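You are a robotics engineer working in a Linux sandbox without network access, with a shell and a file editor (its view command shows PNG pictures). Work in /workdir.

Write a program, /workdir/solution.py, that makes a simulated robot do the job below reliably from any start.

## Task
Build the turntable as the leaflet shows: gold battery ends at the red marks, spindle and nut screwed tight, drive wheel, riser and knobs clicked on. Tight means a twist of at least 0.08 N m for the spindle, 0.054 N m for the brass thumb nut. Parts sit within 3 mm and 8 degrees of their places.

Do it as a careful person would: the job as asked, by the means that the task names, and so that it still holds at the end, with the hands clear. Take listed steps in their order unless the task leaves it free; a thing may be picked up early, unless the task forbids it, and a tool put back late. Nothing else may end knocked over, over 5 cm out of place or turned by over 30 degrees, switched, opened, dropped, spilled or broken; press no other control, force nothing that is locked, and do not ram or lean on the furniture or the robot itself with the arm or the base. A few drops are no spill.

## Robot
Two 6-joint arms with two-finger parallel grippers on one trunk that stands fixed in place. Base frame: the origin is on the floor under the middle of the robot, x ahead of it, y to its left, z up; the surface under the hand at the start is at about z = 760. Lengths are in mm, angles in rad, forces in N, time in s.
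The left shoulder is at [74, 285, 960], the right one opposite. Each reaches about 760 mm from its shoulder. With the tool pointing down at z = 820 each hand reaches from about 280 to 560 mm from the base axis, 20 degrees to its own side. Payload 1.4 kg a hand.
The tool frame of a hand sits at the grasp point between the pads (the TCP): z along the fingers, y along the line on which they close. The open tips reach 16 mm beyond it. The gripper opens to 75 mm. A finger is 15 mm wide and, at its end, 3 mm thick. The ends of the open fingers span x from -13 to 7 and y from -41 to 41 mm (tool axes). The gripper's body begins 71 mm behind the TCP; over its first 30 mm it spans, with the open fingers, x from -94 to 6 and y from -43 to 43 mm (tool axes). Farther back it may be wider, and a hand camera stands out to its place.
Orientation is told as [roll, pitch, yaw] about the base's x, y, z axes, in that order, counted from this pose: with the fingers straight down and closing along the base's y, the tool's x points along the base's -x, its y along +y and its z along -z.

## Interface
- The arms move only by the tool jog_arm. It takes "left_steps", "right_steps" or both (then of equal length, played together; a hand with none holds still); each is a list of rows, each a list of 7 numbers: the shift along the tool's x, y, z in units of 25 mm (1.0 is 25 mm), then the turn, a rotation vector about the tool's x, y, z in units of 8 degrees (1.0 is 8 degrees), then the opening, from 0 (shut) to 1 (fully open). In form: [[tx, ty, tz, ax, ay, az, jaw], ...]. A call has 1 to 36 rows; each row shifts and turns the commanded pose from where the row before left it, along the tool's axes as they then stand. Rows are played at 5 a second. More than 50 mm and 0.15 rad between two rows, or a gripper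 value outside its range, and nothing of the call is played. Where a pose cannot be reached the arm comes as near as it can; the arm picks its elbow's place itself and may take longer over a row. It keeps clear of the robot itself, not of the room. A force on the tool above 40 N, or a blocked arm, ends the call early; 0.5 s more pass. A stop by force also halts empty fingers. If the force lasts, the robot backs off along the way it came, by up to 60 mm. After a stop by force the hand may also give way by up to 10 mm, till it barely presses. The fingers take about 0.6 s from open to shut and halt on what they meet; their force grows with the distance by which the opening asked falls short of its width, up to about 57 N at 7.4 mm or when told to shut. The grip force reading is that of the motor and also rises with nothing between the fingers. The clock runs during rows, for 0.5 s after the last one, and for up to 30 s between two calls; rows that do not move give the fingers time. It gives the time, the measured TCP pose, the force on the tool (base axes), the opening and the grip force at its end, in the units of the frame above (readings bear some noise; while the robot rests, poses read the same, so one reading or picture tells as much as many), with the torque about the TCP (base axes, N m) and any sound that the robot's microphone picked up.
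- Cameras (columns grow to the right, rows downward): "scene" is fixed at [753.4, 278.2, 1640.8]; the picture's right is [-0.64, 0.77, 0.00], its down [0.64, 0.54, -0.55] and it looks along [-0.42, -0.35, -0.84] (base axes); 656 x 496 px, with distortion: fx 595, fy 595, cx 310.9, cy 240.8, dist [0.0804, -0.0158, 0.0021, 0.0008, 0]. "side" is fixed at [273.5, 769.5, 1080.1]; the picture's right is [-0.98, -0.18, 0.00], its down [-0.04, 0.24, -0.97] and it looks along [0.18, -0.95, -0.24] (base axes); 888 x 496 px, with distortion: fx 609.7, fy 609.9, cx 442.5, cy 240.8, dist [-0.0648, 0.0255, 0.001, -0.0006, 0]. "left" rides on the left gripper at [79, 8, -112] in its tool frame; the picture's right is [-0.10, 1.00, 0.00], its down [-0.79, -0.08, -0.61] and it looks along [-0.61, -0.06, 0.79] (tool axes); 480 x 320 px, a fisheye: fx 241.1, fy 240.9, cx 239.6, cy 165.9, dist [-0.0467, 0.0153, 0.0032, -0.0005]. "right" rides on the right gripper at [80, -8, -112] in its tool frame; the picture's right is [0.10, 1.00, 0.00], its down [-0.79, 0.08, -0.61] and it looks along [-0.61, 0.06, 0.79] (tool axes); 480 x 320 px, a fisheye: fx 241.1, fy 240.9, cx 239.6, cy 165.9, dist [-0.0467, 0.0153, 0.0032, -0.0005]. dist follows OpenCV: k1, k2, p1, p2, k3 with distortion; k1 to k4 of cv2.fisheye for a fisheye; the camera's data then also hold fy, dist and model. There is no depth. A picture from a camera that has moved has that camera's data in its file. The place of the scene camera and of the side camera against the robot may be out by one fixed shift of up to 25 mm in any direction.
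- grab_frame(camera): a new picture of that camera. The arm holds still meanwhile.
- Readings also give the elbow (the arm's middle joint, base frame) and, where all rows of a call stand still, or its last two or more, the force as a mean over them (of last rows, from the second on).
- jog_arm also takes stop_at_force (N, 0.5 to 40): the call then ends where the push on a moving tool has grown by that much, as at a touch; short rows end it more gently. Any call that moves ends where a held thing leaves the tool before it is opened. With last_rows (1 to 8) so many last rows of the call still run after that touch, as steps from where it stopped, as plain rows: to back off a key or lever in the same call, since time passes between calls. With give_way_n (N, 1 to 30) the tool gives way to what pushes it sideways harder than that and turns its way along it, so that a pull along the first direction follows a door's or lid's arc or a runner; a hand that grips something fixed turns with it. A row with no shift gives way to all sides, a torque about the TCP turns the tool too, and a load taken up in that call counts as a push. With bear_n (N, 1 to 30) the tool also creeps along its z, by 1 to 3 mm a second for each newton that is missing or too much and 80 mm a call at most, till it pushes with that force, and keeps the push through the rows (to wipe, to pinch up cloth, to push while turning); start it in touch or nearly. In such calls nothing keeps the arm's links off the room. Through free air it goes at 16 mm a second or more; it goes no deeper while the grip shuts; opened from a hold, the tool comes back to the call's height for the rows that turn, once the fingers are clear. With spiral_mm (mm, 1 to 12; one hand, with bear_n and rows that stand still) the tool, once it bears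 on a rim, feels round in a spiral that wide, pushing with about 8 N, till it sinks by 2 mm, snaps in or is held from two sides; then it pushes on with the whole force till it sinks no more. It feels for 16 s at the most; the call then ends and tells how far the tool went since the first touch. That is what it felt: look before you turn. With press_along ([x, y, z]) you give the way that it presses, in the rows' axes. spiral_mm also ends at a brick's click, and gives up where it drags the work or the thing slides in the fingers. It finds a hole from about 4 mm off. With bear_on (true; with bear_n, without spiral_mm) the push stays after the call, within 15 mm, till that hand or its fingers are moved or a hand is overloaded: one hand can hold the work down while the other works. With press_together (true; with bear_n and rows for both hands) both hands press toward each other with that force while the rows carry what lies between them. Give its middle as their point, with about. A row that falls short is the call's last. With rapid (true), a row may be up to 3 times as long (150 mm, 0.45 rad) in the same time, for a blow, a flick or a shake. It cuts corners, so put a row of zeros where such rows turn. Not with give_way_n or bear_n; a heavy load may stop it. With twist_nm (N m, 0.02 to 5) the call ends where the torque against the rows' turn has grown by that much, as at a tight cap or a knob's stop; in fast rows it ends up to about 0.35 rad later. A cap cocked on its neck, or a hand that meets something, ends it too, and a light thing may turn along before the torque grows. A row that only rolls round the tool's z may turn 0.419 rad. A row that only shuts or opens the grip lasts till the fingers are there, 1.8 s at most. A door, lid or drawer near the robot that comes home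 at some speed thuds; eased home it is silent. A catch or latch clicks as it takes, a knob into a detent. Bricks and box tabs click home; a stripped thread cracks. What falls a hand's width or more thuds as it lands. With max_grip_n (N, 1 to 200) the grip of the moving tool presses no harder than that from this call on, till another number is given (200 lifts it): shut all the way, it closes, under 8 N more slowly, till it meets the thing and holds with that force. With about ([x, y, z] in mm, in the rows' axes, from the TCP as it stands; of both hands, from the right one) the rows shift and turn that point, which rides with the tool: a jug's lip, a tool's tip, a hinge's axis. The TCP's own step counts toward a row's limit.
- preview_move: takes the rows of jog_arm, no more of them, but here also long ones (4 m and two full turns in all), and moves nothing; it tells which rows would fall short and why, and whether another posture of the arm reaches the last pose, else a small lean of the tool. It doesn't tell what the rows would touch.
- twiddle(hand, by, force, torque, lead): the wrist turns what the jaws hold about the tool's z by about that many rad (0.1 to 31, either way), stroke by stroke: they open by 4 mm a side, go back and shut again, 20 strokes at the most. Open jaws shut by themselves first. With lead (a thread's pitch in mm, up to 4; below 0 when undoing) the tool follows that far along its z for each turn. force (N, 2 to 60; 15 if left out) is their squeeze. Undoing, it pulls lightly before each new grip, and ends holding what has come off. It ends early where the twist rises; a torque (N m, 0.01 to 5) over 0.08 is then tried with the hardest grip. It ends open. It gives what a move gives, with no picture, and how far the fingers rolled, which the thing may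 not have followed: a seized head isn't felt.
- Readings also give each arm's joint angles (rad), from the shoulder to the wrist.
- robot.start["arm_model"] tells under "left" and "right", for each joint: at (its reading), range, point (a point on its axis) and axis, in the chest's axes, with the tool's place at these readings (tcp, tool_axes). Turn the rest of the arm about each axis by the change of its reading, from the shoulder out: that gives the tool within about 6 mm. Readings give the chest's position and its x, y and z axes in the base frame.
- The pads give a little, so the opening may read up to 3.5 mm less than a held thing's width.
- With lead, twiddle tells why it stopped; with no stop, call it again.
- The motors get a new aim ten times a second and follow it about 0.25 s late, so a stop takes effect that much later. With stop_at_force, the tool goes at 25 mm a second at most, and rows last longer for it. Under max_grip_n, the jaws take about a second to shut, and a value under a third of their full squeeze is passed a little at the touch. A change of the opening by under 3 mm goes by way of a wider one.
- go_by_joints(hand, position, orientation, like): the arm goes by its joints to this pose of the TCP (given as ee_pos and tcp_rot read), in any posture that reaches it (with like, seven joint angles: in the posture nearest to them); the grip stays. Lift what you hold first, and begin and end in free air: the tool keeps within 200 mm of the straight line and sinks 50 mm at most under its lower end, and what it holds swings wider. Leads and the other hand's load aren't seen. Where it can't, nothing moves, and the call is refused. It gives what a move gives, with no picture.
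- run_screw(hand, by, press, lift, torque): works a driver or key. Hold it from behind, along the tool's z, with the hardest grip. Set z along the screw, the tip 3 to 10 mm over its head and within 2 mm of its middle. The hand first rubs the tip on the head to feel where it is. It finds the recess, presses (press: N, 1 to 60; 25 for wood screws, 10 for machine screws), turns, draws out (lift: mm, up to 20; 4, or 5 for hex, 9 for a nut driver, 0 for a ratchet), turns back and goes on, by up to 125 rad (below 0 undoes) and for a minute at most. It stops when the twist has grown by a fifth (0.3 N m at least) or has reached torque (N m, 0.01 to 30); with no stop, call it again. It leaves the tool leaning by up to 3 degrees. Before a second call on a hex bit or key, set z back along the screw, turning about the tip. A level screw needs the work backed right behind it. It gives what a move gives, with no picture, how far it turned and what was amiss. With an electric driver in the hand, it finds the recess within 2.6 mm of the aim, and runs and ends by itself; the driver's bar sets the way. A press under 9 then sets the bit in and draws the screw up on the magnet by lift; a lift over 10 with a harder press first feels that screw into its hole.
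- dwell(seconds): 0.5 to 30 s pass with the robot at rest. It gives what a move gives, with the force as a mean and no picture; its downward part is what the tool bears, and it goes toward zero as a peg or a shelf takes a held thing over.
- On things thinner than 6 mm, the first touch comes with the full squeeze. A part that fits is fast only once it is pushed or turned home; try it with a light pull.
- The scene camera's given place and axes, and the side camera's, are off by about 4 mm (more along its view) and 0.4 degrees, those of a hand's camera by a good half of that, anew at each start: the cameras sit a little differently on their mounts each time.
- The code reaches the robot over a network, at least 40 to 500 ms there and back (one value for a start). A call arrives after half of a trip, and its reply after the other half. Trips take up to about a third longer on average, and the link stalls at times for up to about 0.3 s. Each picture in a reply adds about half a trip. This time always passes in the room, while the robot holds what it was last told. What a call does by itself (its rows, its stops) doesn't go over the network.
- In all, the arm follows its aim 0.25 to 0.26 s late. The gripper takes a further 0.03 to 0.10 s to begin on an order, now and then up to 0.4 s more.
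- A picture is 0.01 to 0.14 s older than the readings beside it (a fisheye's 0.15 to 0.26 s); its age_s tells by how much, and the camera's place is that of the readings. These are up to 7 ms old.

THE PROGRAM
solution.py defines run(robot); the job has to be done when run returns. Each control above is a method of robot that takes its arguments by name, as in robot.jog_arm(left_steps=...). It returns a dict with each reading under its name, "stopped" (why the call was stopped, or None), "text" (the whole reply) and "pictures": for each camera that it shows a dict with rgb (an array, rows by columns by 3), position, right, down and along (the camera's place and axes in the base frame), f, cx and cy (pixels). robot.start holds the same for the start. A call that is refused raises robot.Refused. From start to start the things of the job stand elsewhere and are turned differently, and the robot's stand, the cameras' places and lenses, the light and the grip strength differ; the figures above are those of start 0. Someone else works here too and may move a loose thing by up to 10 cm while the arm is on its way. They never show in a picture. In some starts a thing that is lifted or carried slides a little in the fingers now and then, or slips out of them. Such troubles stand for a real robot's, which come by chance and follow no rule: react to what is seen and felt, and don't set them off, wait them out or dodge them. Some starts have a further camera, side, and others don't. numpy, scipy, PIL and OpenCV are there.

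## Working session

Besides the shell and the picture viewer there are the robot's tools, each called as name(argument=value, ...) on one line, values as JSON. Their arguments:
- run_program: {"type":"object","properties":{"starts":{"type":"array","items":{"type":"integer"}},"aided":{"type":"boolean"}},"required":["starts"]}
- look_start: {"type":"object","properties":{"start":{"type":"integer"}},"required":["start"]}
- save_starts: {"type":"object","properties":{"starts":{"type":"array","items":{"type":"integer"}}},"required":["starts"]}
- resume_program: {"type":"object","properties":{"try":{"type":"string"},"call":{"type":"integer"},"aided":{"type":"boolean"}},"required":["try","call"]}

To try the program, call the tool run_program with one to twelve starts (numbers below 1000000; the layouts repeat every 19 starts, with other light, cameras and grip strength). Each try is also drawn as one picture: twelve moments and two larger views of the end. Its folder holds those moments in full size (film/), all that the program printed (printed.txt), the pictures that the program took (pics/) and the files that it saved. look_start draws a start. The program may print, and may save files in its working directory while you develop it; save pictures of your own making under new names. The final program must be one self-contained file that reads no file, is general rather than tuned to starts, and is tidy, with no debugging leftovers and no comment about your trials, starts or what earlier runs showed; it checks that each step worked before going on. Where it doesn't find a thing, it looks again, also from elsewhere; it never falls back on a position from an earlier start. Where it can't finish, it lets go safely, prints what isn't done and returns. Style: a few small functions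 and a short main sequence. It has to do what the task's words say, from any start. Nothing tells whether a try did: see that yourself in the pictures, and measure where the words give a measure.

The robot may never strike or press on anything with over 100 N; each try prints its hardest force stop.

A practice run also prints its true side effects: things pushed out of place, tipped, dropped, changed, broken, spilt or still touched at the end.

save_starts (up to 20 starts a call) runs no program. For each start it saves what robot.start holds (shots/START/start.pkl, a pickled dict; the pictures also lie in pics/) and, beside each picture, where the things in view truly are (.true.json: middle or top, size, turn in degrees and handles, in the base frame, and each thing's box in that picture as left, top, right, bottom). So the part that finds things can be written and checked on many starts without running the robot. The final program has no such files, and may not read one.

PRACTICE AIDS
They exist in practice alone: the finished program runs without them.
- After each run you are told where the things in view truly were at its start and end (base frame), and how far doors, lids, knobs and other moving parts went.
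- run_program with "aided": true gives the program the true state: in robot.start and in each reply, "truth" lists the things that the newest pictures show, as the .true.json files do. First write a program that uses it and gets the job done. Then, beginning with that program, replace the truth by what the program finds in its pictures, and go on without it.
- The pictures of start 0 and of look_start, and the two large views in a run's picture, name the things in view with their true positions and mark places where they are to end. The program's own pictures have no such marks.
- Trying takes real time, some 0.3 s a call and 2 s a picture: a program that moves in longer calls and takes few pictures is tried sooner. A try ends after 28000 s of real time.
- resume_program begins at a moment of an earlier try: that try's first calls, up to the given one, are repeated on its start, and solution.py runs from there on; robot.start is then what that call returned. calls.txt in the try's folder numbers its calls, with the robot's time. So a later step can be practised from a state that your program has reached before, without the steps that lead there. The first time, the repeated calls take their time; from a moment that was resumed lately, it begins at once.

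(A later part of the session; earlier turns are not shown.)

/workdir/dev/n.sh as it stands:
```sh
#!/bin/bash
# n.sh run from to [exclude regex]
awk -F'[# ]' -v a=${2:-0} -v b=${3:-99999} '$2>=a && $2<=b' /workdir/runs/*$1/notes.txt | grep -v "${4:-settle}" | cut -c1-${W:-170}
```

```bash
cd /workdir; for r in 43 21; do W=130 dev/n.sh 022_start$r 35 1900 'settle\|look \|inhand\|  press\|  spot\|shut\|STROKE'; done
```

```text
#37 SEARCH riser 11 1.44 [-36.1,368.2,22.5] tilt 12  cpu 3.8
#37 SEARCH platter 11 1.35 [30.2,210.7,21.8] tilt 0  cpu 1.9
#37 SEARCH wheel 11 1.29 [7.5,-196.8,13.8] tilt 0  cpu 2.0
#37 SEARCH motor 11 1.07 [-156.4,-108.4,12.5] tilt 0  cpu 4.2
#37 SEARCH nut 11 1.37 [-165.5,287.9,6.] tilt 0  cpu 1.7
#37 SEARCH spindle 11 0.92 [-15.4,-263.7,39.] tilt 0  cpu 4.1
#37 SEARCH knob 11 1.34 [-145.,-162.6,7.3] tilt 0  cpu 1.5
#37 SEARCH knob 11 1.18 [-88.6,-334.,16.3] tilt 0  cpu 1.0
#37 PLAN roller 0 right (40, 4) base (41, 49) t=79
#57 DIP roller 0 [0.,0.] [-1.3,-1.2,-0.4]
#74 DIP roller 1 [0.8,0.7] [0.,-1.1,-3.9]
#77 PRESSED [0.4,-0.8,0.3]
#80 PLAN roller 1 right (27, 4) base (32, -41) t=144
#98 DIP roller 0 [0.,0.] [0.3,0.6,-3.2]
#101 PRESSED [1.3,-0.8,0.3]
#104 PLAN roller 2 right (25, 4) base (32, -41) t=173
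#133 DIP roller 0 [0.,0.] [0.1,-0.2,-3.7]
#136 PRESSED [0.4,-0.2,0.4]
#139 PLAN roller 3 right (25, 4) base (27, 49) t=211
#161 DIP roller 0 [0.,0.] [0.3,0.5,-5.5]
#165 PRESSED [1.1,-0.4,0.8]
#168 PLAN battery 4 right (0, 4) mat (0, 135) t=243
#180 PLAN battery 4 left (30, -45) base (30, 4) t=268
#201 DIP battery 0 [0.,0.] [0.,-0.6,-3.5]
#205 PRESSED [1.5,1.8,0.6]
#208 PRESSED [1.4,1.2,0.6]
#211 PLAN battery 5 right (25, 4) base (25, 4) t=311
#233 DIP battery 0 [0.,0.] [-1.2,-1.3,-4.8]
#236 PRESSED [1.6,-0.8,0.7]
#239 PLAN board 6 right (20, 4) base (20, 4) t=350
#266 DIP board 0 [0.,0.] [0.4,1.6,0.8]
#267   rub [0.8,0.3,0.1]
#268   rub [-0.3,-0.6,-6.4]
#270 PRESSED [1.2,-0.2,0.4]
#273 PLAN motor 7 right (40, -26) base (40, 34) t=390
#295 DIP motor 0 [0.,0.] [0.3,-0.4,-4.9]
#298 PRESSED [1.2,0.1,0.2]
#301 PLAN wheel 8 right (40, -6) base (40, 34) t=422
#321 DIP wheel 0 [0.,0.] [4.,0.9,-0.1]
#322   ! heard: snap
#322   rub [1.1,1.5,-7.1]
#323   ! stopped in row 6 (right hand): the arm was blocked
#324 PRESSED [2.9,-0.6,1.1]
#327 PLAN spindle 9 right (35, 4) base (35, 44) t=456
#355 DIP spindle 0 [0.,0.] [-0.6,-0.1,-3.1]
#357 swing 40 -60 8.00
#452   ! stopped in row 6 (right hand): the torque grew by the amount asked
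#459 PROBE 40.00 [0.2,2.8,1.7,3.4,-3.,-0.4] 18.10 35.60 0.06
#460 PROBE 37.50 [0.3,2.7,2.,3.3,-2.9,-0.9] 18.10 35.00 0.03
#461 PROBE 35.00 [0.2,2.6,2.2,3.1,-2.9,-1.] 18.10 35.90 0.01
#462 PROBE 32.50 [0.3,2.5,2.3,3.1,-2.9,-1.1] 18.10 35.20 0.02
#463 PROBE 30.00 [0.3,2.4,2.6,3.1,-2.7,-0.8] 18.10 35.40 0.05
#464 PROBE 27.50 [0.3,2.3,3.,2.9,-2.7,-1.1] 18.10 35.30 0.05
#465 PROBE 25.00 [0.3,2.6,2.4,3.6,-2.3,-0.5] 18.10 35.40 0.00
#466 PROBE 22.50 [0.3,2.5,2.5,3.7,-2.3,-0.5] 18.10 35.50 0.07
#467 PROBE 20.00 [0.2,2.5,2.5,3.7,-2.,-0.5] 18.10 35.40 0.04
#468 PROBE 17.50 [0.2,2.5,2.5,3.8,-2.1,-0.6] 18.10 36.00 0.03
#469 PROBE 15.00 [0.3,2.4,3.,3.5,-2.,-0.6] 18.10 35.30 0.08
#470 PROBE 12.50 [0.3,2.6,2.7,3.8,-1.9,-0.7] 18.10 35.30 -0.01
#471 PROBE 10.00 [0.3,2.9,2.3,4.3,-1.7,-0.5] 18.10 35.40 0.04
#472 PROBE 7.50 [0.3,3.,2.2,4.5,-1.6,-0.5] 18.10 35.60 0.03
#473 PROBE 5.00 [0.3,3.,2.6,4.1,-1.6,-0.6] 18.10 35.40 0.09
#474 PROBE 2.50 [0.3,2.9,2.7,4.,-1.6,-0.8] 18.10 35.70 0.04
#475 PROBE 0.00 [0.3,3.2,2.1,4.6,-1.5,-0.6] 18.10 35.40 0.03
#476 PROBE -2.50 [0.2,3.2,2.2,4.5,-1.2,-0.5] 18.10 36.30 0.06
#477 PROBE -5.00 [0.5,3.3,2.2,4.5,-1.2,-0.6] 18.10 35.20 0.12
#478 PROBE -7.50 [0.3,3.4,1.9,4.8,-1.1,-0.7] 18.10 36.30 0.09
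#479 PROBE -10.00 [0.2,3.4,1.9,4.7,-0.8,-0.3] 18.10 35.30 0.03
#480 PROBE -12.50 [0.3,3.6,1.6,4.9,-0.9,-0.6] 18.10 35.30 0.06
#481 PROBE -15.00 [0.2,3.6,1.8,4.8,-0.5,-0.3] 18.10 35.50 0.04
#482 PROBE -17.50 [0.3,3.6,1.7,4.7,-0.8,-0.6] 18.10 34.90 0.06
#483 PROBE -20.00 [0.3,3.8,1.6,4.8,-0.6,-0.6] 18.10 34.70 0.03
#484 PROBE -22.50 [0.3,3.8,1.5,4.7,-0.5,-0.5] 18.10 35.80 0.01
#485 PROBE -25.00 [0.1,3.8,1.7,4.5,-0.1,-0.3] 18.10 35.60 0.04
#486 PROBE -27.50 [0.1,3.9,1.9,4.2,0.2,-0.] 18.10 35.50 0.06
#551   ! stopped in row 5 (right hand): the torque grew by the amount asked
#557 PROBE 40.00 [0.3,2.3,2.3,3.2,-3.6,-2.9] 18.20 35.80 0.45
#560 PLAN bearing 10 left (30, -16) base (30, -26) t=830
#583 DIP bearing 0 [0.,0.] [0.6,-0.4,0.4]
#584   rub [-0.6,0.2,-10.2]
#589 PRESSED [1.3,-0.1,0.3]
#597   NOSPOT board 0.51 0.52 71 [0.,0.,0.]
#597 PLAN platter 11 left (35, -6) base (35, -26) t=891
#600   NOSPOT platter 0.15 0.15 526 [0.,0.,0.]
#600   MISHAP in grasp it is not where it was seen
#601 FIND platter t=905
#605 SEARCH platter 2 1.15 [29.2,255.7,21.8] tilt 0  cpu 0.5
#609 SEARCH platter 2 1.26 [29.1,256.,21.8] tilt 0  cpu 0.7
#609 PLAN platter 11 left (35, 34) base (35, -26) t=918
#635 DIP platter 0 [0.,0.] [-0.5,-0.6,-0.4]
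#636   rub [0.1,-0.2,-7.9]
#640 PRESSED [0.8,0.7,0.4]
#643 PLAN washer 12 left (35, -56) base (35, -26) t=956
#670 DIP washer 0 [0.,0.] [0.1,-0.4,-2.6]
#673 PRESSED [1.,-0.1,0.6]
#676 PLAN nut 13 left (40, -66) base (40, -26) t=992
#693 DIP nut 0 [0.,0.] [0.5,0.4,-3.9]
#695 swing 50 -50 5.43
#832 PROBE 50.00 [0.3,2.4,2.3,3.2,-3.2,-1.] 22.80 36.20 0.06
#833 PROBE 47.50 [0.3,2.4,2.3,3.5,-3.,-0.8] 22.80 35.70 0.04
#834 PROBE 45.00 [0.3,2.3,2.5,3.6,-3.1,-1.] 22.80 35.80 0.04
#835 PROBE 42.50 [0.3,2.2,2.8,3.5,-2.8,-1.1] 22.80 35.20 0.03
#836 PROBE 40.00 [0.3,2.5,2.2,4.2,-2.7,-0.7] 22.80 35.70 0.01
#837 PROBE 37.50 [0.4,2.4,2.5,4.,-2.8,-1.2] 22.80 35.60 0.03
#838 PROBE 35.00 [0.4,2.3,2.6,4.1,-2.6,-1.1] 22.80 35.90 0.02
#839 PROBE 32.50 [0.4,2.3,2.7,4.2,-2.4,-1.] 22.80 35.90 0.07
#840 PROBE 30.00 [0.3,2.3,2.8,4.3,-2.2,-0.8] 22.80 35.40 0.06
#841 PROBE 27.50 [0.4,2.3,2.9,4.3,-2.1,-0.9] 22.80 35.00 0.03
#842 PROBE 25.00 [0.4,2.5,2.3,5.,-1.9,-0.7] 22.80 35.80 0.07
#843 PROBE 22.50 [0.4,2.3,2.8,4.6,-1.8,-0.8] 22.80 35.40 0.02
#844 PROBE 20.00 [0.4,2.4,2.8,4.7,-1.7,-0.9] 22.80 35.50 0.03
#845 PROBE 17.50 [0.4,2.6,2.6,5.1,-1.7,-0.8] 22.80 35.50 0.02
#846 PROBE 15.00 [0.3,2.6,2.8,4.9,-1.2,-0.6] 22.80 35.60 0.09
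#847 PROBE 12.50 [0.5,2.8,2.6,5.1,-1.4,-0.8] 22.80 35.30 0.05
#848 PROBE 10.00 [0.4,2.9,2.6,5.1,-1.3,-0.8] 22.80 35.50 0.02
#849 PROBE 7.50 [0.3,3.1,2.2,5.5,-1.,-0.7] 22.80 35.20 0.01
#850 PROBE 5.00 [0.3,3.1,2.2,5.5,-0.8,-0.5] 22.80 35.60 0.05
#851 PROBE 2.50 [0.2,3.1,2.4,5.3,-0.6,-0.6] 22.80 35.80 0.05
#852 PROBE 0.00 [0.3,3.5,1.7,6.1,-0.6,-0.7] 22.80 35.90 0.01
#853 PROBE -2.50 [0.2,3.4,2.,5.7,-0.3,-0.5] 22.80 35.60 0.05
#854 PROBE -5.00 [0.4,3.5,1.7,5.9,-0.6,-0.9] 22.80 35.70 0.02
#855 PROBE -7.50 [0.3,3.5,2.,5.5,-0.3,-0.6] 22.80 35.10 0.01
#856 PROBE -10.00 [0.4,3.6,1.8,5.5,-0.3,-0.6] 22.80 35.30 0.04
#857 PROBE -12.50 [0.3,4.,1.1,6.2,-0.1,-0.7] 22.80 35.60 0.03
#858 PROBE -15.00 [0.2,3.9,1.5,5.7,0.1,-0.6] 22.80 35.20 0.10
#859 PROBE -17.50 [0.3,3.9,1.5,5.7,0.4,-0.3] 22.80 35.50 0.03
#872 PROBE 50.00 [0.4,2.4,2.5,3.2,-3.3,-0.5] 22.00 32.30 0.02
#873 PROBE 47.50 [0.5,2.1,3.1,3.,-3.3,-0.6] 22.00 31.90 0.06
#874 PROBE 45.00 [0.5,2.3,2.7,3.5,-3.3,-0.8] 22.00 32.20 0.06
#875 PROBE 42.50 [0.5,2.4,2.6,3.9,-3.3,-0.7] 22.00 31.80 -0.01
#876 PROBE 40.00 [0.4,2.4,2.5,4.1,-3.,-0.7] 22.00 32.20 0.05
#877 PROBE 37.50 [0.5,2.3,2.7,4.1,-3.,-0.6] 22.00 31.80 0.01
#878 PROBE 35.00 [0.5,2.6,2.2,4.8,-2.8,-0.7] 22.00 31.70 0.00
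#879 PROBE 32.50 [0.4,2.7,2.,5.1,-2.4,-0.6] 22.00 31.40 0.00
#880 PROBE 30.00 [0.5,2.4,2.7,4.6,-2.6,-0.7] 21.90 31.60 0.00
#881 PROBE 27.50 [0.6,2.6,2.3,5.2,-2.6,-0.9] 21.90 30.80 0.03
#882 PROBE 25.00 [0.5,2.3,2.9,4.7,-2.2,-0.8] 21.90 30.40 0.05
#883 PROBE 22.50 [0.4,2.5,2.4,5.4,-1.8,-0.6] 21.50 34.50 0.01
#884 PROBE 20.00 [0.5,2.5,2.7,5.2,-1.9,-0.9] 21.50 34.40 0.05
#885 PROBE 17.50 [0.4,2.8,2.3,5.6,-1.4,-0.6] 21.50 34.60 0.03
#886 PROBE 15.00 [0.4,3.,2.,6.,-1.5,-0.6] 21.50 34.00 0.09
#887 PROBE 12.50 [0.4,2.9,2.5,5.5,-1.4,-0.8] 21.50 34.20 0.06
#888 PROBE 10.00 [0.4,2.9,2.4,5.6,-1.2,-0.6] 21.50 34.30 0.04
#889 PROBE 7.50 [0.4,3.1,2.3,5.7,-1.,-0.5] 21.50 34.90 0.06
#890 PROBE 5.00 [0.4,3.2,2.2,5.8,-1.,-0.8] 21.50 34.70 0.04
#891 PROBE 2.50 [0.5,3.2,2.2,5.8,-0.9,-0.6] 21.50 34.50 0.03
#892 PROBE 0.00 [0.4,3.3,2.,6.,-0.7,-0.6] 21.50 34.20 0.01
#893 PROBE -2.50 [0.3,3.5,1.9,6.1,-0.2,-0.4] 21.50 34.10 -0.01
#894 PROBE -5.00 [0.4,3.7,1.6,6.3,-0.3,-0.5] 21.50 33.70 0.03
#895 PROBE -7.50 [0.4,3.8,1.4,6.4,-0.3,-0.7] 21.50 33.70 0.05
#896 PROBE -10.00 [0.4,3.8,1.4,6.3,-0.2,-0.6] 21.50 33.70 0.06
#897 PROBE -12.50 [0.4,3.8,1.6,6.1,-0.1,-0.6] 21.50 34.20 0.07
#898 PROBE -15.00 [0.3,3.9,1.6,5.9,0.3,-0.4] 21.50 33.80 0.04
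#899 PROBE -17.50 [0.4,3.8,2.,5.5,0.4,-0.7] 21.50 33.60 0.04
#916 PROBE 50.00 [0.3,1.1,3.5,3.,-3.2,-1.] 21.90 30.50 0.03
#917 PROBE 47.50 [0.3,1.5,2.7,3.8,-3.1,-1.2] 21.90 30.00 0.08
#918 PROBE 45.00 [0.4,1.6,2.4,4.3,-3.1,-1.1] 21.90 30.10 0.11
#919 PROBE 42.50 [0.3,1.9,1.8,5.1,-2.9,-0.8] 21.90 29.90 0.10
#920 PROBE 40.00 [0.4,1.5,2.9,4.3,-3.,-1.3] 21.90 35.60 0.10
#921 PROBE 37.50 [0.4,1.3,3.3,4.1,-2.9,-1.4] 21.90 35.40 0.10
#922 PROBE 35.00 [0.4,1.6,2.7,4.8,-2.7,-1.1] 21.90 35.60 0.12
#923 PROBE 32.50 [0.4,1.5,3.,4.7,-2.7,-1.4] 21.90 34.70 0.13
#924 PROBE 30.00 [0.5,1.3,3.3,4.5,-2.9,-2.3] 21.90 35.80 0.44
#927 PLAN knob 14 right (15, 24) base (15, 74) t=1384
#950 DIP knob 0 [0.,0.] [1.7,2.8,1.9]
#951   rub [1.1,2.8,2.]
#952   rub [1.5,-1.2,-5.9]
#953   ! heard: snap
#956 PRESSED [1.8,0.4,0.4]
#959 PLAN knob 15 right (0, 74) base (0, 134) t=1428
#982 DIP knob 0 [0.,0.] [0.4,0.,-2.4]
#983   ! heard: snap
#985 PRESSED [2.5,-1.,0.6]
#988 PLAN riser 16 left (24, 74) base (35, -26) t=1462
#1012 DIP riser 0 [0.,0.] [0.4,-0.8,-3.1]
#1015   ! heard: snap
#1016 PRESSED [1.8,0.1,0.4]
#1025 END t=1524 cpu 125
#57 DIP roller 0 [0.,0.] [0.2,0.5,-2.]
#73 DIP roller 1 [-0.8,-1.] [0.3,-2.1,0.2]
#79 DIP roller 2 [-1.5,-0.2] [-0.5,-0.8,-2.9]
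#82 PRESSED [1.4,-0.7,0.4]
#85 PLAN roller 1 right (14, 0) base (22, 135) t=158
#104 DIP roller 0 [0.,0.] [-1.,-0.,-4.5]
#107 PRESSED [0.2,-1.1,0.1]
#110 PLAN roller 2 right (5, 0) base (21, -45) t=200
#131 DIP roller 0 [0.,0.] [0.7,0.4,-2.2]
#134 PRESSED [0.7,-1.5,0.2]
#137 PLAN roller 3 right (15, 0) base (15, 45) t=240
#154 DIP roller 0 [0.,0.] [-1.,0.1,-4.3]
#157 PRESSED [0.9,-0.9,0.3]
#160 PLAN battery 4 right (0, 0) mat (0, 135) t=273
#174 PLAN battery 4 left (0, -45) base (0, 0) t=301
#188 DIP battery 0 [0.,0.] [-0.9,-0.5,-5.2]
#191 PRESSED [1.4,-0.5,0.2]
#194 PLAN battery 5 left (10, 0) base (10, 0) t=336
#207 DIP battery 0 [0.,0.] [-1.2,0.3,-7.]
#210 PRESSED [1.5,-0.1,0.6]
#213 PLAN board 6 right (15, 0) base (15, 0) t=366
#232 DIP board 0 [0.,0.] [-1.9,-0.3,0.3]
#233   rub [-1.5,-0.9,0.3]
#234   rub [-1.3,-1.4,0.]
#235   rub [0.1,-0.8,-6.6]
#237 PRESSED [0.7,0.4,0.5]
#240 PLAN motor 7 left (0, 10) base (0, -120) t=412
#257 DIP motor 0 [0.,0.] [-0.5,0.4,-5.5]
#259 PRESSED [1.9,-0.4,0.3]
#262 PLAN wheel 8 left (20, -50) base (20, -30) t=456
#282 DIP wheel 0 [0.,0.] [0.7,-1.4,-3.]
#285 PRESSED [2.,-2.6,0.3]
#286   ! heard: snap
#287 PRESSED [2.9,-3.6,0.2]
#290 PLAN spindle 9 left (25, -50) base (25, -50) t=495
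#315 DIP spindle 0 [0.,0.] [-0.,-0.5,-3.6]
#317 swing 120 -80 7.00
#383   ! stopped in row 12 (left hand): the torque grew by the amount asked
#389 PROBE 120.00 [-0.1,1.1,2.,-1.2,-1.,-1.2] 19.10 34.10 0.19
#390 PROBE 117.50 [-0.,1.1,2.1,-1.1,-1.,-1.5] 19.10 34.40 0.16
#391 PROBE 115.00 [0.1,1.3,1.8,-0.5,-1.1,-1.3] 19.10 34.70 0.16
#392 PROBE 112.50 [-0.2,1.2,1.9,-0.9,-1.,-3.3] 19.10 31.20 0.43
#395 PLAN bearing 10 left (0, -10) base (0, -120) t=763
#415 DIP bearing 0 [0.,0.] [0.2,0.4,-3.4]
#420 PRESSED [1.1,-0.,0.2]
#427   NOSPOT spindle 0.52 0.52 31 [0.,0.,0.]
#427 PLAN platter 11 left (0, -80) base (0, -120) t=810
#443 DIP platter 0 [0.,0.] [0.5,0.6,-5.]
#447 PRESSED [0.3,0.2,0.2]
#450 PLAN washer 12 left (0, 0) base (0, -120) t=843
#475 DIP washer 0 [0.,0.] [0.5,-1.3,-1.5]
#476   rub [-0.7,-0.2,-9.2]
#479 PRESSED [1.1,0.7,0.3]
#482 PLAN nut 13 left (-5, -10) base (-5, -120) t=890
#498 DIP nut 0 [0.,0.] [0.4,-0.1,-3.3]
#500 swing 180 -20 6.49
#571   ! stopped in row 22 (left hand): the torque grew by the amount asked
#580 PROBE 180.00 [-0.2,3.2,0.5,-0.1,2.8,-1.4] 21.40 30.70 0.15
#581 PROBE 177.50 [-0.3,3.3,0.2,-0.2,2.9,-2.5] 21.40 30.50 0.35
#584 PLAN knob 14 left (-5, 30) base (-5, -110) t=1150
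#606 DIP knob 0 [0.,0.] [0.1,0.7,-5.3]
#607   ! heard: snap
#609 PRESSED [1.,-0.4,0.3]
#612 PLAN knob 15 left (0, 10) base (0, -120) t=1190
#639 DIP knob 0 [0.,0.] [0.,0.2,-4.2]
#640   ! heard: snap
#642 PRESSED [2.2,-0.6,0.4]
#645 PLAN riser 16 left (0, 30) base (0, -120) t=1237
#661 DIP riser 0 [0.,0.] [0.2,1.3,-5.]
#663   ! heard: snap
#664 PRESSED [1.,-0.3,0.1]
#672 END t=1285 cpu 123
```

```bash
cd /workdir; ls; wc -l src/*
```

```text
dev
pics
runs
shots
solution.py
src
start0
tile.py
v
      0 src/__pycache__
    220 src/a_geometry.py
    193 src/b_vision.py
    133 src/c_kit.py
    249 src/d_arm.py
    260 src/e_bench.py
    151 src/f_plan.py
    364 src/g_work.py
   1570 total
```

```bash
cd /workdir; cat src/g_work.py
```

```text
from f_plan import *


# ---------------------------------------------------------------- handling

GRIP, PUSHES = 25, {"loose": 4, "screw": 8, "snug": 8, "click": 15}
PITCH, THREAD_TURNS, TWIST, HELD_BACK = 1.25, 6, 0.12, np.radians(1.6)


def close_on(arm, part, force=GRIP):
    arm.shut(force)
    expect(abs(arm.gap - part.width + 1.3) < 2.7, "the fingers missed it")


def grasp(bench, arm, part, hold, just_found):
    """Take hold of the part, and see how it then sits between the fingers."""
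    arm.opening, arm.heard = part.width + MARGIN, ""
    travel(bench, arm, over(bench, part.frame @ hold))
    expect(spot(bench, bench.look(arm), part, 12) or just_found, "it is not where it was seen")
    arm.glide(raised(over(bench, part.frame @ hold), -6), raised(part.frame @ hold, 1))
    arm.settle(part.frame @ hold, PAD, 1.0, 0.9)
    close_on(arm, part)
    picture, across = bench.look(arm), arm.frame[:3, 1]
    part.frame = pose(across * (across @ (arm.frame - part.frame @ hold)[:3, 3])) @ part.frame
    spot(bench, picture, part, 2.5)
    part.ride_on(arm)
    slip, axis = twist_between(inverse(hold), part.local), hold[2, :3]
    part.local = nudged(inverse(hold), np.r_[slip[:3] * (1, 0, 1), slip[4] * Y + axis * (axis @ slip[3:])])


def lift(bench, arm, part):
    arm.burden, part.turns = part.weight, 0
    arm.glide(over(bench, arm.frame))


def check_hold(bench, arm, part):
    picture = bench.look(arm)
    expect(arm.gap > part.width / 2 and spot_in_hand(bench, picture, part), "it has slipped")
    return picture


def approach(arm, part, frame):
    """Bring the held part to 4 mm over a pose, from where the shoulder alone lowers it onto that."""
    tool, foot = frame @ inverse(part.local), part.local[:3, 3]
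    joints = arm.solve(tool)
    joints[1] += 4 / arm.levers(foot)[2, 1]
    arm.glide(arm.tool(joints))
    arm.settle(arm.tool(joints), foot, 1.5, 2)


def dip(arm, part, mouth):
    """Lower the held part through the mouth of its site; gives where it gets to from there."""
    tool, foot = mouth @ inverse(part.local), part.local[:3, 3]
    arm.settle(tool, foot, np.inf, 0.45)
    entered = arm.joints - np.eye(6)[1] * ((part.frame - mouth)[2, 3] + 1.5) / arm.levers(foot)[2, 1]
    onward = arm.line(tool, raised(tool, -3.5), 2) - arm.solve(tool)
    arm.follow(np.vstack([np.linspace(arm.joints, entered, 4)[1:], entered + onward]))
    return (part.frame - mouth)[:3, 3]


def rub(arm, part, mouth):
    """Push the held part down and round, harder with each circle, till it drops into the mouth or slides off."""
    rest, levers = arm.joints, arm.levers(part.local[:3, 3])
    circle = np.array([apply(spin(Z, angle), X) for angle in range(45, 361, 45)])
    for force in (0.7, 1.5, 2.2, 2.8):
        arm.play(rest + (force * circle + (arm.burden - 5) * Z) @ levers / STIFFNESS)
        reached = (part.frame - mouth)[:3, 3]
        note("  rub", reached)
        if reached[2] < -2.5 or np.hypot(*reached[:2]) > 4:
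            return


def sink(bench, arm, part):
    """Lower the held part straight into its site as far as it goes freely; gives the height that is left."""
    left, aim = bench.misfit(part)[1], np.inf
    while 0 < aim and 1 < left < aim + 4:
        aim = max(left - 14, -2)
        arm.glide(raised(arm.frame, aim - left), stride=4)
        left = bench.misfit(part)[1]
    return left


def goes_in(bench, arm, part, least):
    """Whether the held part is so far past the mouth of its site and, unless a thread holds it up, sinks on from there."""
    below = bench.entered(part) and bench.misfit(part)[1] < part.depth - least
    return below and (part.joint == "screw" or sink(bench, arm, part) < part.depth - 3.5 and bench.entered(part))


def insert(bench, arm, part, seat):
    """Take the held part into its site. Where it meets the rim, try where the way in is then most likely."""
    travel(bench, arm, raised(bench.base.frame @ seat @ inverse(part.local), part.depth + 16))
    check_hold(bench, arm, part)
    offsets, drift = shifts_within(4, 4, 0, 0.25)[:, :3, 3], 0
    chances = np.exp(-((offsets ** 2).sum(1) + (offsets @ arm.frame[:3, 1]) ** 2) / 5)
    for attempt in range(14):
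        approach(arm, part, raised(bench.base.frame @ seat, part.depth))
        check_hold(bench, arm, part)
        aim = offsets[chances.argmax()] - drift
        mouth = pose(aim + part.depth * Z) @ bench.base.frame @ seat
        reached = dip(arm, part, mouth)
        note("DIP", part, attempt, aim[:2], reached + aim)
        if goes_in(bench, arm, part, 2):
            return
        if part.site[2, 2] > 0.5:
            rub(arm, part, mouth)
            if goes_in(bench, arm, part, 1.3):
                return
        chances *= 1 - 0.7 * np.exp(-((offsets - aim - reached)[:, :2] ** 2).sum(1) / 2)
        drift = 0.6 * drift + 0.4 * reached.clip(-3, 3) * (1, 1, 0)
        arm.glide(raised(arm.frame, part.depth + 4 - bench.misfit(part)[1]))
    raise Mishap("it does not go in")


def push_home(bench, arm, part):
    """Push the held part till it clicks or is at its height."""
    for force in np.array([1, 1.5, 2]) * PUSHES[part.joint]:
        sink(bench, arm, part)
        arm.press(force)
        note("PRESSED", np.array(bench.misfit(part)))
        if "snap" in arm.heard or (part.joint != "click" and bench.misfit(part)[1] < 1.5):
            return
    expect(bench.misfit(part)[1] < (1 if part.joint == "click" else 2.5), "it does not go home")


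def swing(bench, arm, part, tool):
    """The first and last turn about the part's axis, in degrees and clockwise, that the tool can go through."""
    obstacles, angles = bench.obstacles(part), [0, -10]
    for step in (10, -10) * 19:
        angle = max(angles) + step if step > 0 else min(angles) + step
        if len(angles) < 21 and effort(arm, tool(angle)) < EASY + effort(arm, tool(0)):
            angles += [angle] * int(crowding(tool(angle), part.width + MARGIN, obstacles) < 2)
    return max(angles), min(angles)


def arc(arm, tool, start, end):
    """Joint angles that take the tool from one turn to the other."""
    return arm.solve(np.array([tool(angle) for angle in np.linspace(start, end, 2 + int(abs(end - start) / 7.3))[1:]]))


def stroke(arm, tool, start, end):
    """Turn the part in one go; tells whether a rising twist has stopped that."""
    try:
        arm.follow(arc(arm, tool, start, end), 4, twist_nm=TWIST)
    except Mishap:
        return True
    return False


def tighten(arm, tool, start, end):
    """Turn the part by small steps; tells whether it has come to hold the wrist back with about 0.2 N m."""
    for angle in np.arange(start, max(start - 70, end), -2.5):
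        arm.follow(arm.solve(np.array([tool(angle - 2), tool(angle - 2.5)])), 8)
        note("PROBE", angle, np.degrees(arm.aim - arm.joints), arm.gap, arm.reply[arm.side + "_finger_force"], arm.reply[arm.side + "_wrist_torque"][2])
        if (arm.joints - arm.aim)[5] > HELD_BACK:
            return True
    return False


def screw(bench, arm, part, hold):
    """Turn the held part clockwise, stroke by stroke, to the end of its thread; then tighten it in a new and firmer grip."""
    arm.press(PUSHES["screw"])
    seat, grip = pose(part.site[:3, 3], Z * turn_of(part.frame)[2]), inverse(part.local)
    angle, stopped, stops = 0, False, 0

    def tool(angle):
        return pose(bench.base.frame[:3, 3]) @ spin(Z, angle) @ on_thread(seat) @ grip

    def on_thread(frame):
        return raised(frame, PITCH * max(THREAD_TURNS - part.turns, 0))

    first, last = swing(bench, arm, part, tool)
    note("swing", first, last, bench.misfit(part)[1])
    while not (stopped and part.turns > THREAD_TURNS - 0.3 and tighten(arm, tool, angle, last)):
        expect("crack" not in arm.heard and stops < 5, "its thread does not run")
        stopped = not stopped and (stroke(arm, tool, angle, last) or part.turns > THREAD_TURNS + 0.3)
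        reached = np.degrees(turn_of(arm.frame @ inverse(tool((angle + last) / 2)))[2]) + (angle + last) / 2
        part.turns += (angle - reached) / 360
        note("STROKE", part.turns, reached, (arm.frame - tool(reached))[:3, 3], np.degrees(arm.aim - arm.joints))
        angle, grip, stops = first, hold, stops + stopped
        arm.open(part.width + MARGIN + 4)
        arm.follow(arc(arm, tool, reached, first))
        part.carrier, part.local = bench.base, on_thread(part.site)
        bench.look(arm)
        arm.settle(tool(first), PAD, 1.5, 1.5)
        close_on(arm, part, GRIP + 10 * stopped)


def looks_bare(picture, part, place):
    """Whether the picture shows nothing but the mat round a place, as far as the held part lets it."""
    points = place + shifts_within(10, 10, 0, 1)[:, :3, 3] * (part.size + 8) / 14
    shown = picture.shows(picture.pixels(points)) & np.isinf(picture.trace([part], points)[0])
    return (shown & (evidence(picture, points, GREEN, (SLATE, WHITE, BLACK)) > 0)).sum() < 0.25 * shown.sum() + 5


def set_down(bench, arm, part, frame):
    """Lower the held part onto the mat, turned as in `frame`, at the nearest place that proves bare."""
    foot = np.r_[apply(frame, part.middle)[:2], apply(frame, part.points)[:, 2].min()]
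    for place in itertools.islice(free_places(bench, part, foot), 30):
        tool = pose(place - foot) @ frame @ inverse(part.local)
        if np.isfinite(effort(arm, tool) + crowding(raised(tool, 2), part.width + MARGIN, bench.obstacles())):
            travel(bench, arm, raised(tool, 30))
            if looks_bare(check_hold(bench, arm, part), part, place):
                arm.glide(pose(place - foot - 1.5 * Z) @ frame @ inverse(part.local), stride=4)
                return release(bench, arm, part, None, pose(place - foot) @ frame)
    raise Mishap("there is no room to set it down")


def release(bench, arm, part, carrier, local):
    arm.open(part.width + MARGIN / 2)
    part.carrier, part.local = carrier, local
    arm.glide(over(bench, arm.frame))


def seated(bench, picture, part):
    """Whether the picture shows the part in its site."""
    part.local = part.site
    found = spot(bench, picture, part, 2.5) and np.less(bench.misfit(part), (2.8, 1, 7)).all()
    part.local = part.site
    return found


def carry(bench, part, just_found):
    """Take the part to its site and fasten it, or to a place from where that can be done."""
    arm, hold, target, seat = plan_leg(bench, part)
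    entered = bench.entered(part)
    make_way(bench, arm)
    try:
        grasp(bench, arm, part, hold, just_found)
        if not entered:
            lift(bench, arm, part)
            if target is bench.mat:
                return set_down(bench, arm, part, target.frame @ seat)
            insert(bench, arm, part, seat)
            if part.joint == "screw" and arm.frame[2, 2] > -0.7:
                return release(bench, arm, part, None, raised(bench.base.frame @ seat, 8))
        if part.joint == "screw":
            screw(bench, arm, part, hold)
        else:
            push_home(bench, arm, part)
        release(bench, arm, part, bench.base, part.site)
        expect(seated(bench, bench.look(arm), part), "it does not sit in its site")
    except Mishap:
        arm.failures.append(arm.joints)
        let_go(bench, arm, part)
        raise


def let_go(bench, arm, part):
    """After a mishap, put down what the hand still carries and back off."""
    with contextlib.suppress(Mishap):
        if part.carrier is arm and arm.gap > 1 and not bench.entered(part):
            return set_down(bench, arm, part, part.frame)
    part.ride_on(None)
    if not arm.opening:
        arm.open(max(arm.gap, part.width) + MARGIN / 2)
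    arm.glide(over(bench, arm.frame))


# ---------------------------------------------------------------- the job

HALF_SURVEY = np.array([(-130, 80, 15), (10, 160, 15), (-130, 240, 15), (10, 320, 15), (-90, 400, 15)])
SURVEY = [(10, 0, 15), *HALF_SURVEY, *HALF_SURVEY * (1, -1, 1)]
AROUND = np.array([(70, 70, 0), (-70, 70, 0), (-70, -70, 0), (70, -70, 0)])


def find_kit(robot):
    """Find the mat roughly with all cameras, then exactly with each hand's."""
    arms = [Arm(robot, side) for side in ("left", "right")]
    pictures = [Picture(data) for data in robot.start["pictures"].values()]
    for turn in (0, 0.5, 0.9):
        for arm in arms:
            arm.jump(arm.home - turn * arm.sign * np.eye(6)[0])
        pictures += [Picture(robot.grab_frame(camera=name)["pictures"][name]) for name in robot.start["pictures"]]
        with contextlib.suppress(Mishap):
            bench = Bench(arms, guess_mat(pictures))
            if any([views(bench, [(-20, 40 * arm.sign, 15)], arms=[arm]) for arm in arms[::-1]]):
                return bench
    raise Mishap("the kit cannot be found")


def make_sure(bench, part, pictures, least):
    """Search the pictures for a part and then look at the find from nearby, adding those pictures; tells whether it is found."""
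    if not search(bench, part, pictures, least):
        return False
    along = 100 * (inverse(bench.mat.frame) @ part.frame)[:3, 2] * (1, 1, 0) * (part.name == "knob")
    closer = views(bench, bench.place(part) + [along, -along], 75)
    pictures += closer
    found = search(bench, part, closer or pictures, loyalty=0.3)
    if found and part.name == "knob":
        find_hole(bench, part, closer)
    return found


def take_stock(bench):
    """Find the loose parts: first those that are plain to see, the large ones before the small ones."""
    pictures = views(bench, SURVEY)
    loose = sorted((part for part in bench.parts if part.local is None), key=lambda part: -part.width)
    for part in [part for part in loose if not search(bench, part, pictures, SURE) or part.frame[2, 2] < 0.9]:
        make_sure(bench, part, pictures, LIKELY)


def find(bench, part):
    """Look for a part where it was last known, round there and then everywhere, and make sure of it from nearby."""
    rounds, pictures = [SURVEY, SURVEY], []
    if part.local is not None:
        last = bench.place(part) * (1, 1, 0) + 20 * Z
        rounds = [[last] * 2, last + AROUND, *rounds]
    for places in rounds:
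        pictures += views(bench, places)
        if make_sure(bench, part, pictures, LIKELY if places is SURVEY else SURE):
            return
    raise Mishap(f"the {part.name}: it cannot be found")


def fit(bench, part):
    """Get a part into its site, finding it anew after each mishap."""
    trouble = None if part.local is not None else "it was not seen"
    for arm in bench.arms:
        arm.failures = []
    for _ in range(12):
        if trouble:
            find(bench, part)
        try:
            trouble = carry(bench, part, just_found=bool(trouble))
        except Mishap as mishap:
            trouble = mishap
        if part.carrier is bench.base:
            return
    raise Mishap(f"the {part.name}: {trouble or 'it cannot be turned the right way'}")


def assemble(bench, parts):
    """Fit these parts in turn, look them over from two sides, and fit anew what is not seen in its site."""
    for _ in range(3):
        for part in parts:
            if part.carrier is not bench.base:
                fit(bench, part)
        pictures = views(bench, [apply(inverse(bench.mat.frame) @ bench.base.frame, (-30, 0, 50))] * 2, 90)
        amiss = [part for part in parts if pictures and not any(seated(bench, picture, part) for picture in pictures)]
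        if not amiss:
            return
        for part in amiss:
            part.ride_on(None)
    raise Mishap(f"the {amiss[0].name} does not stay in its site")


def run(robot):
    bench = None
    try:
        bench = find_kit(robot)
        take_stock(bench)
        assemble(bench, bench.parts[:11])
        assemble(bench, bench.parts[11:])
        print("The turntable is built.")
    except (Mishap, robot.Refused) as mishap:
        left = [part.name for part in bench.parts if part.carrier is not bench.base] if bench else ["everything"]
        print(f"Stopped at {mishap}. Not fitted: {', '.join(left)}.")
    if bench:
        with contextlib.suppress(Mishap, robot.Refused):
            make_way(bench)


def note(*what):
    pass
```

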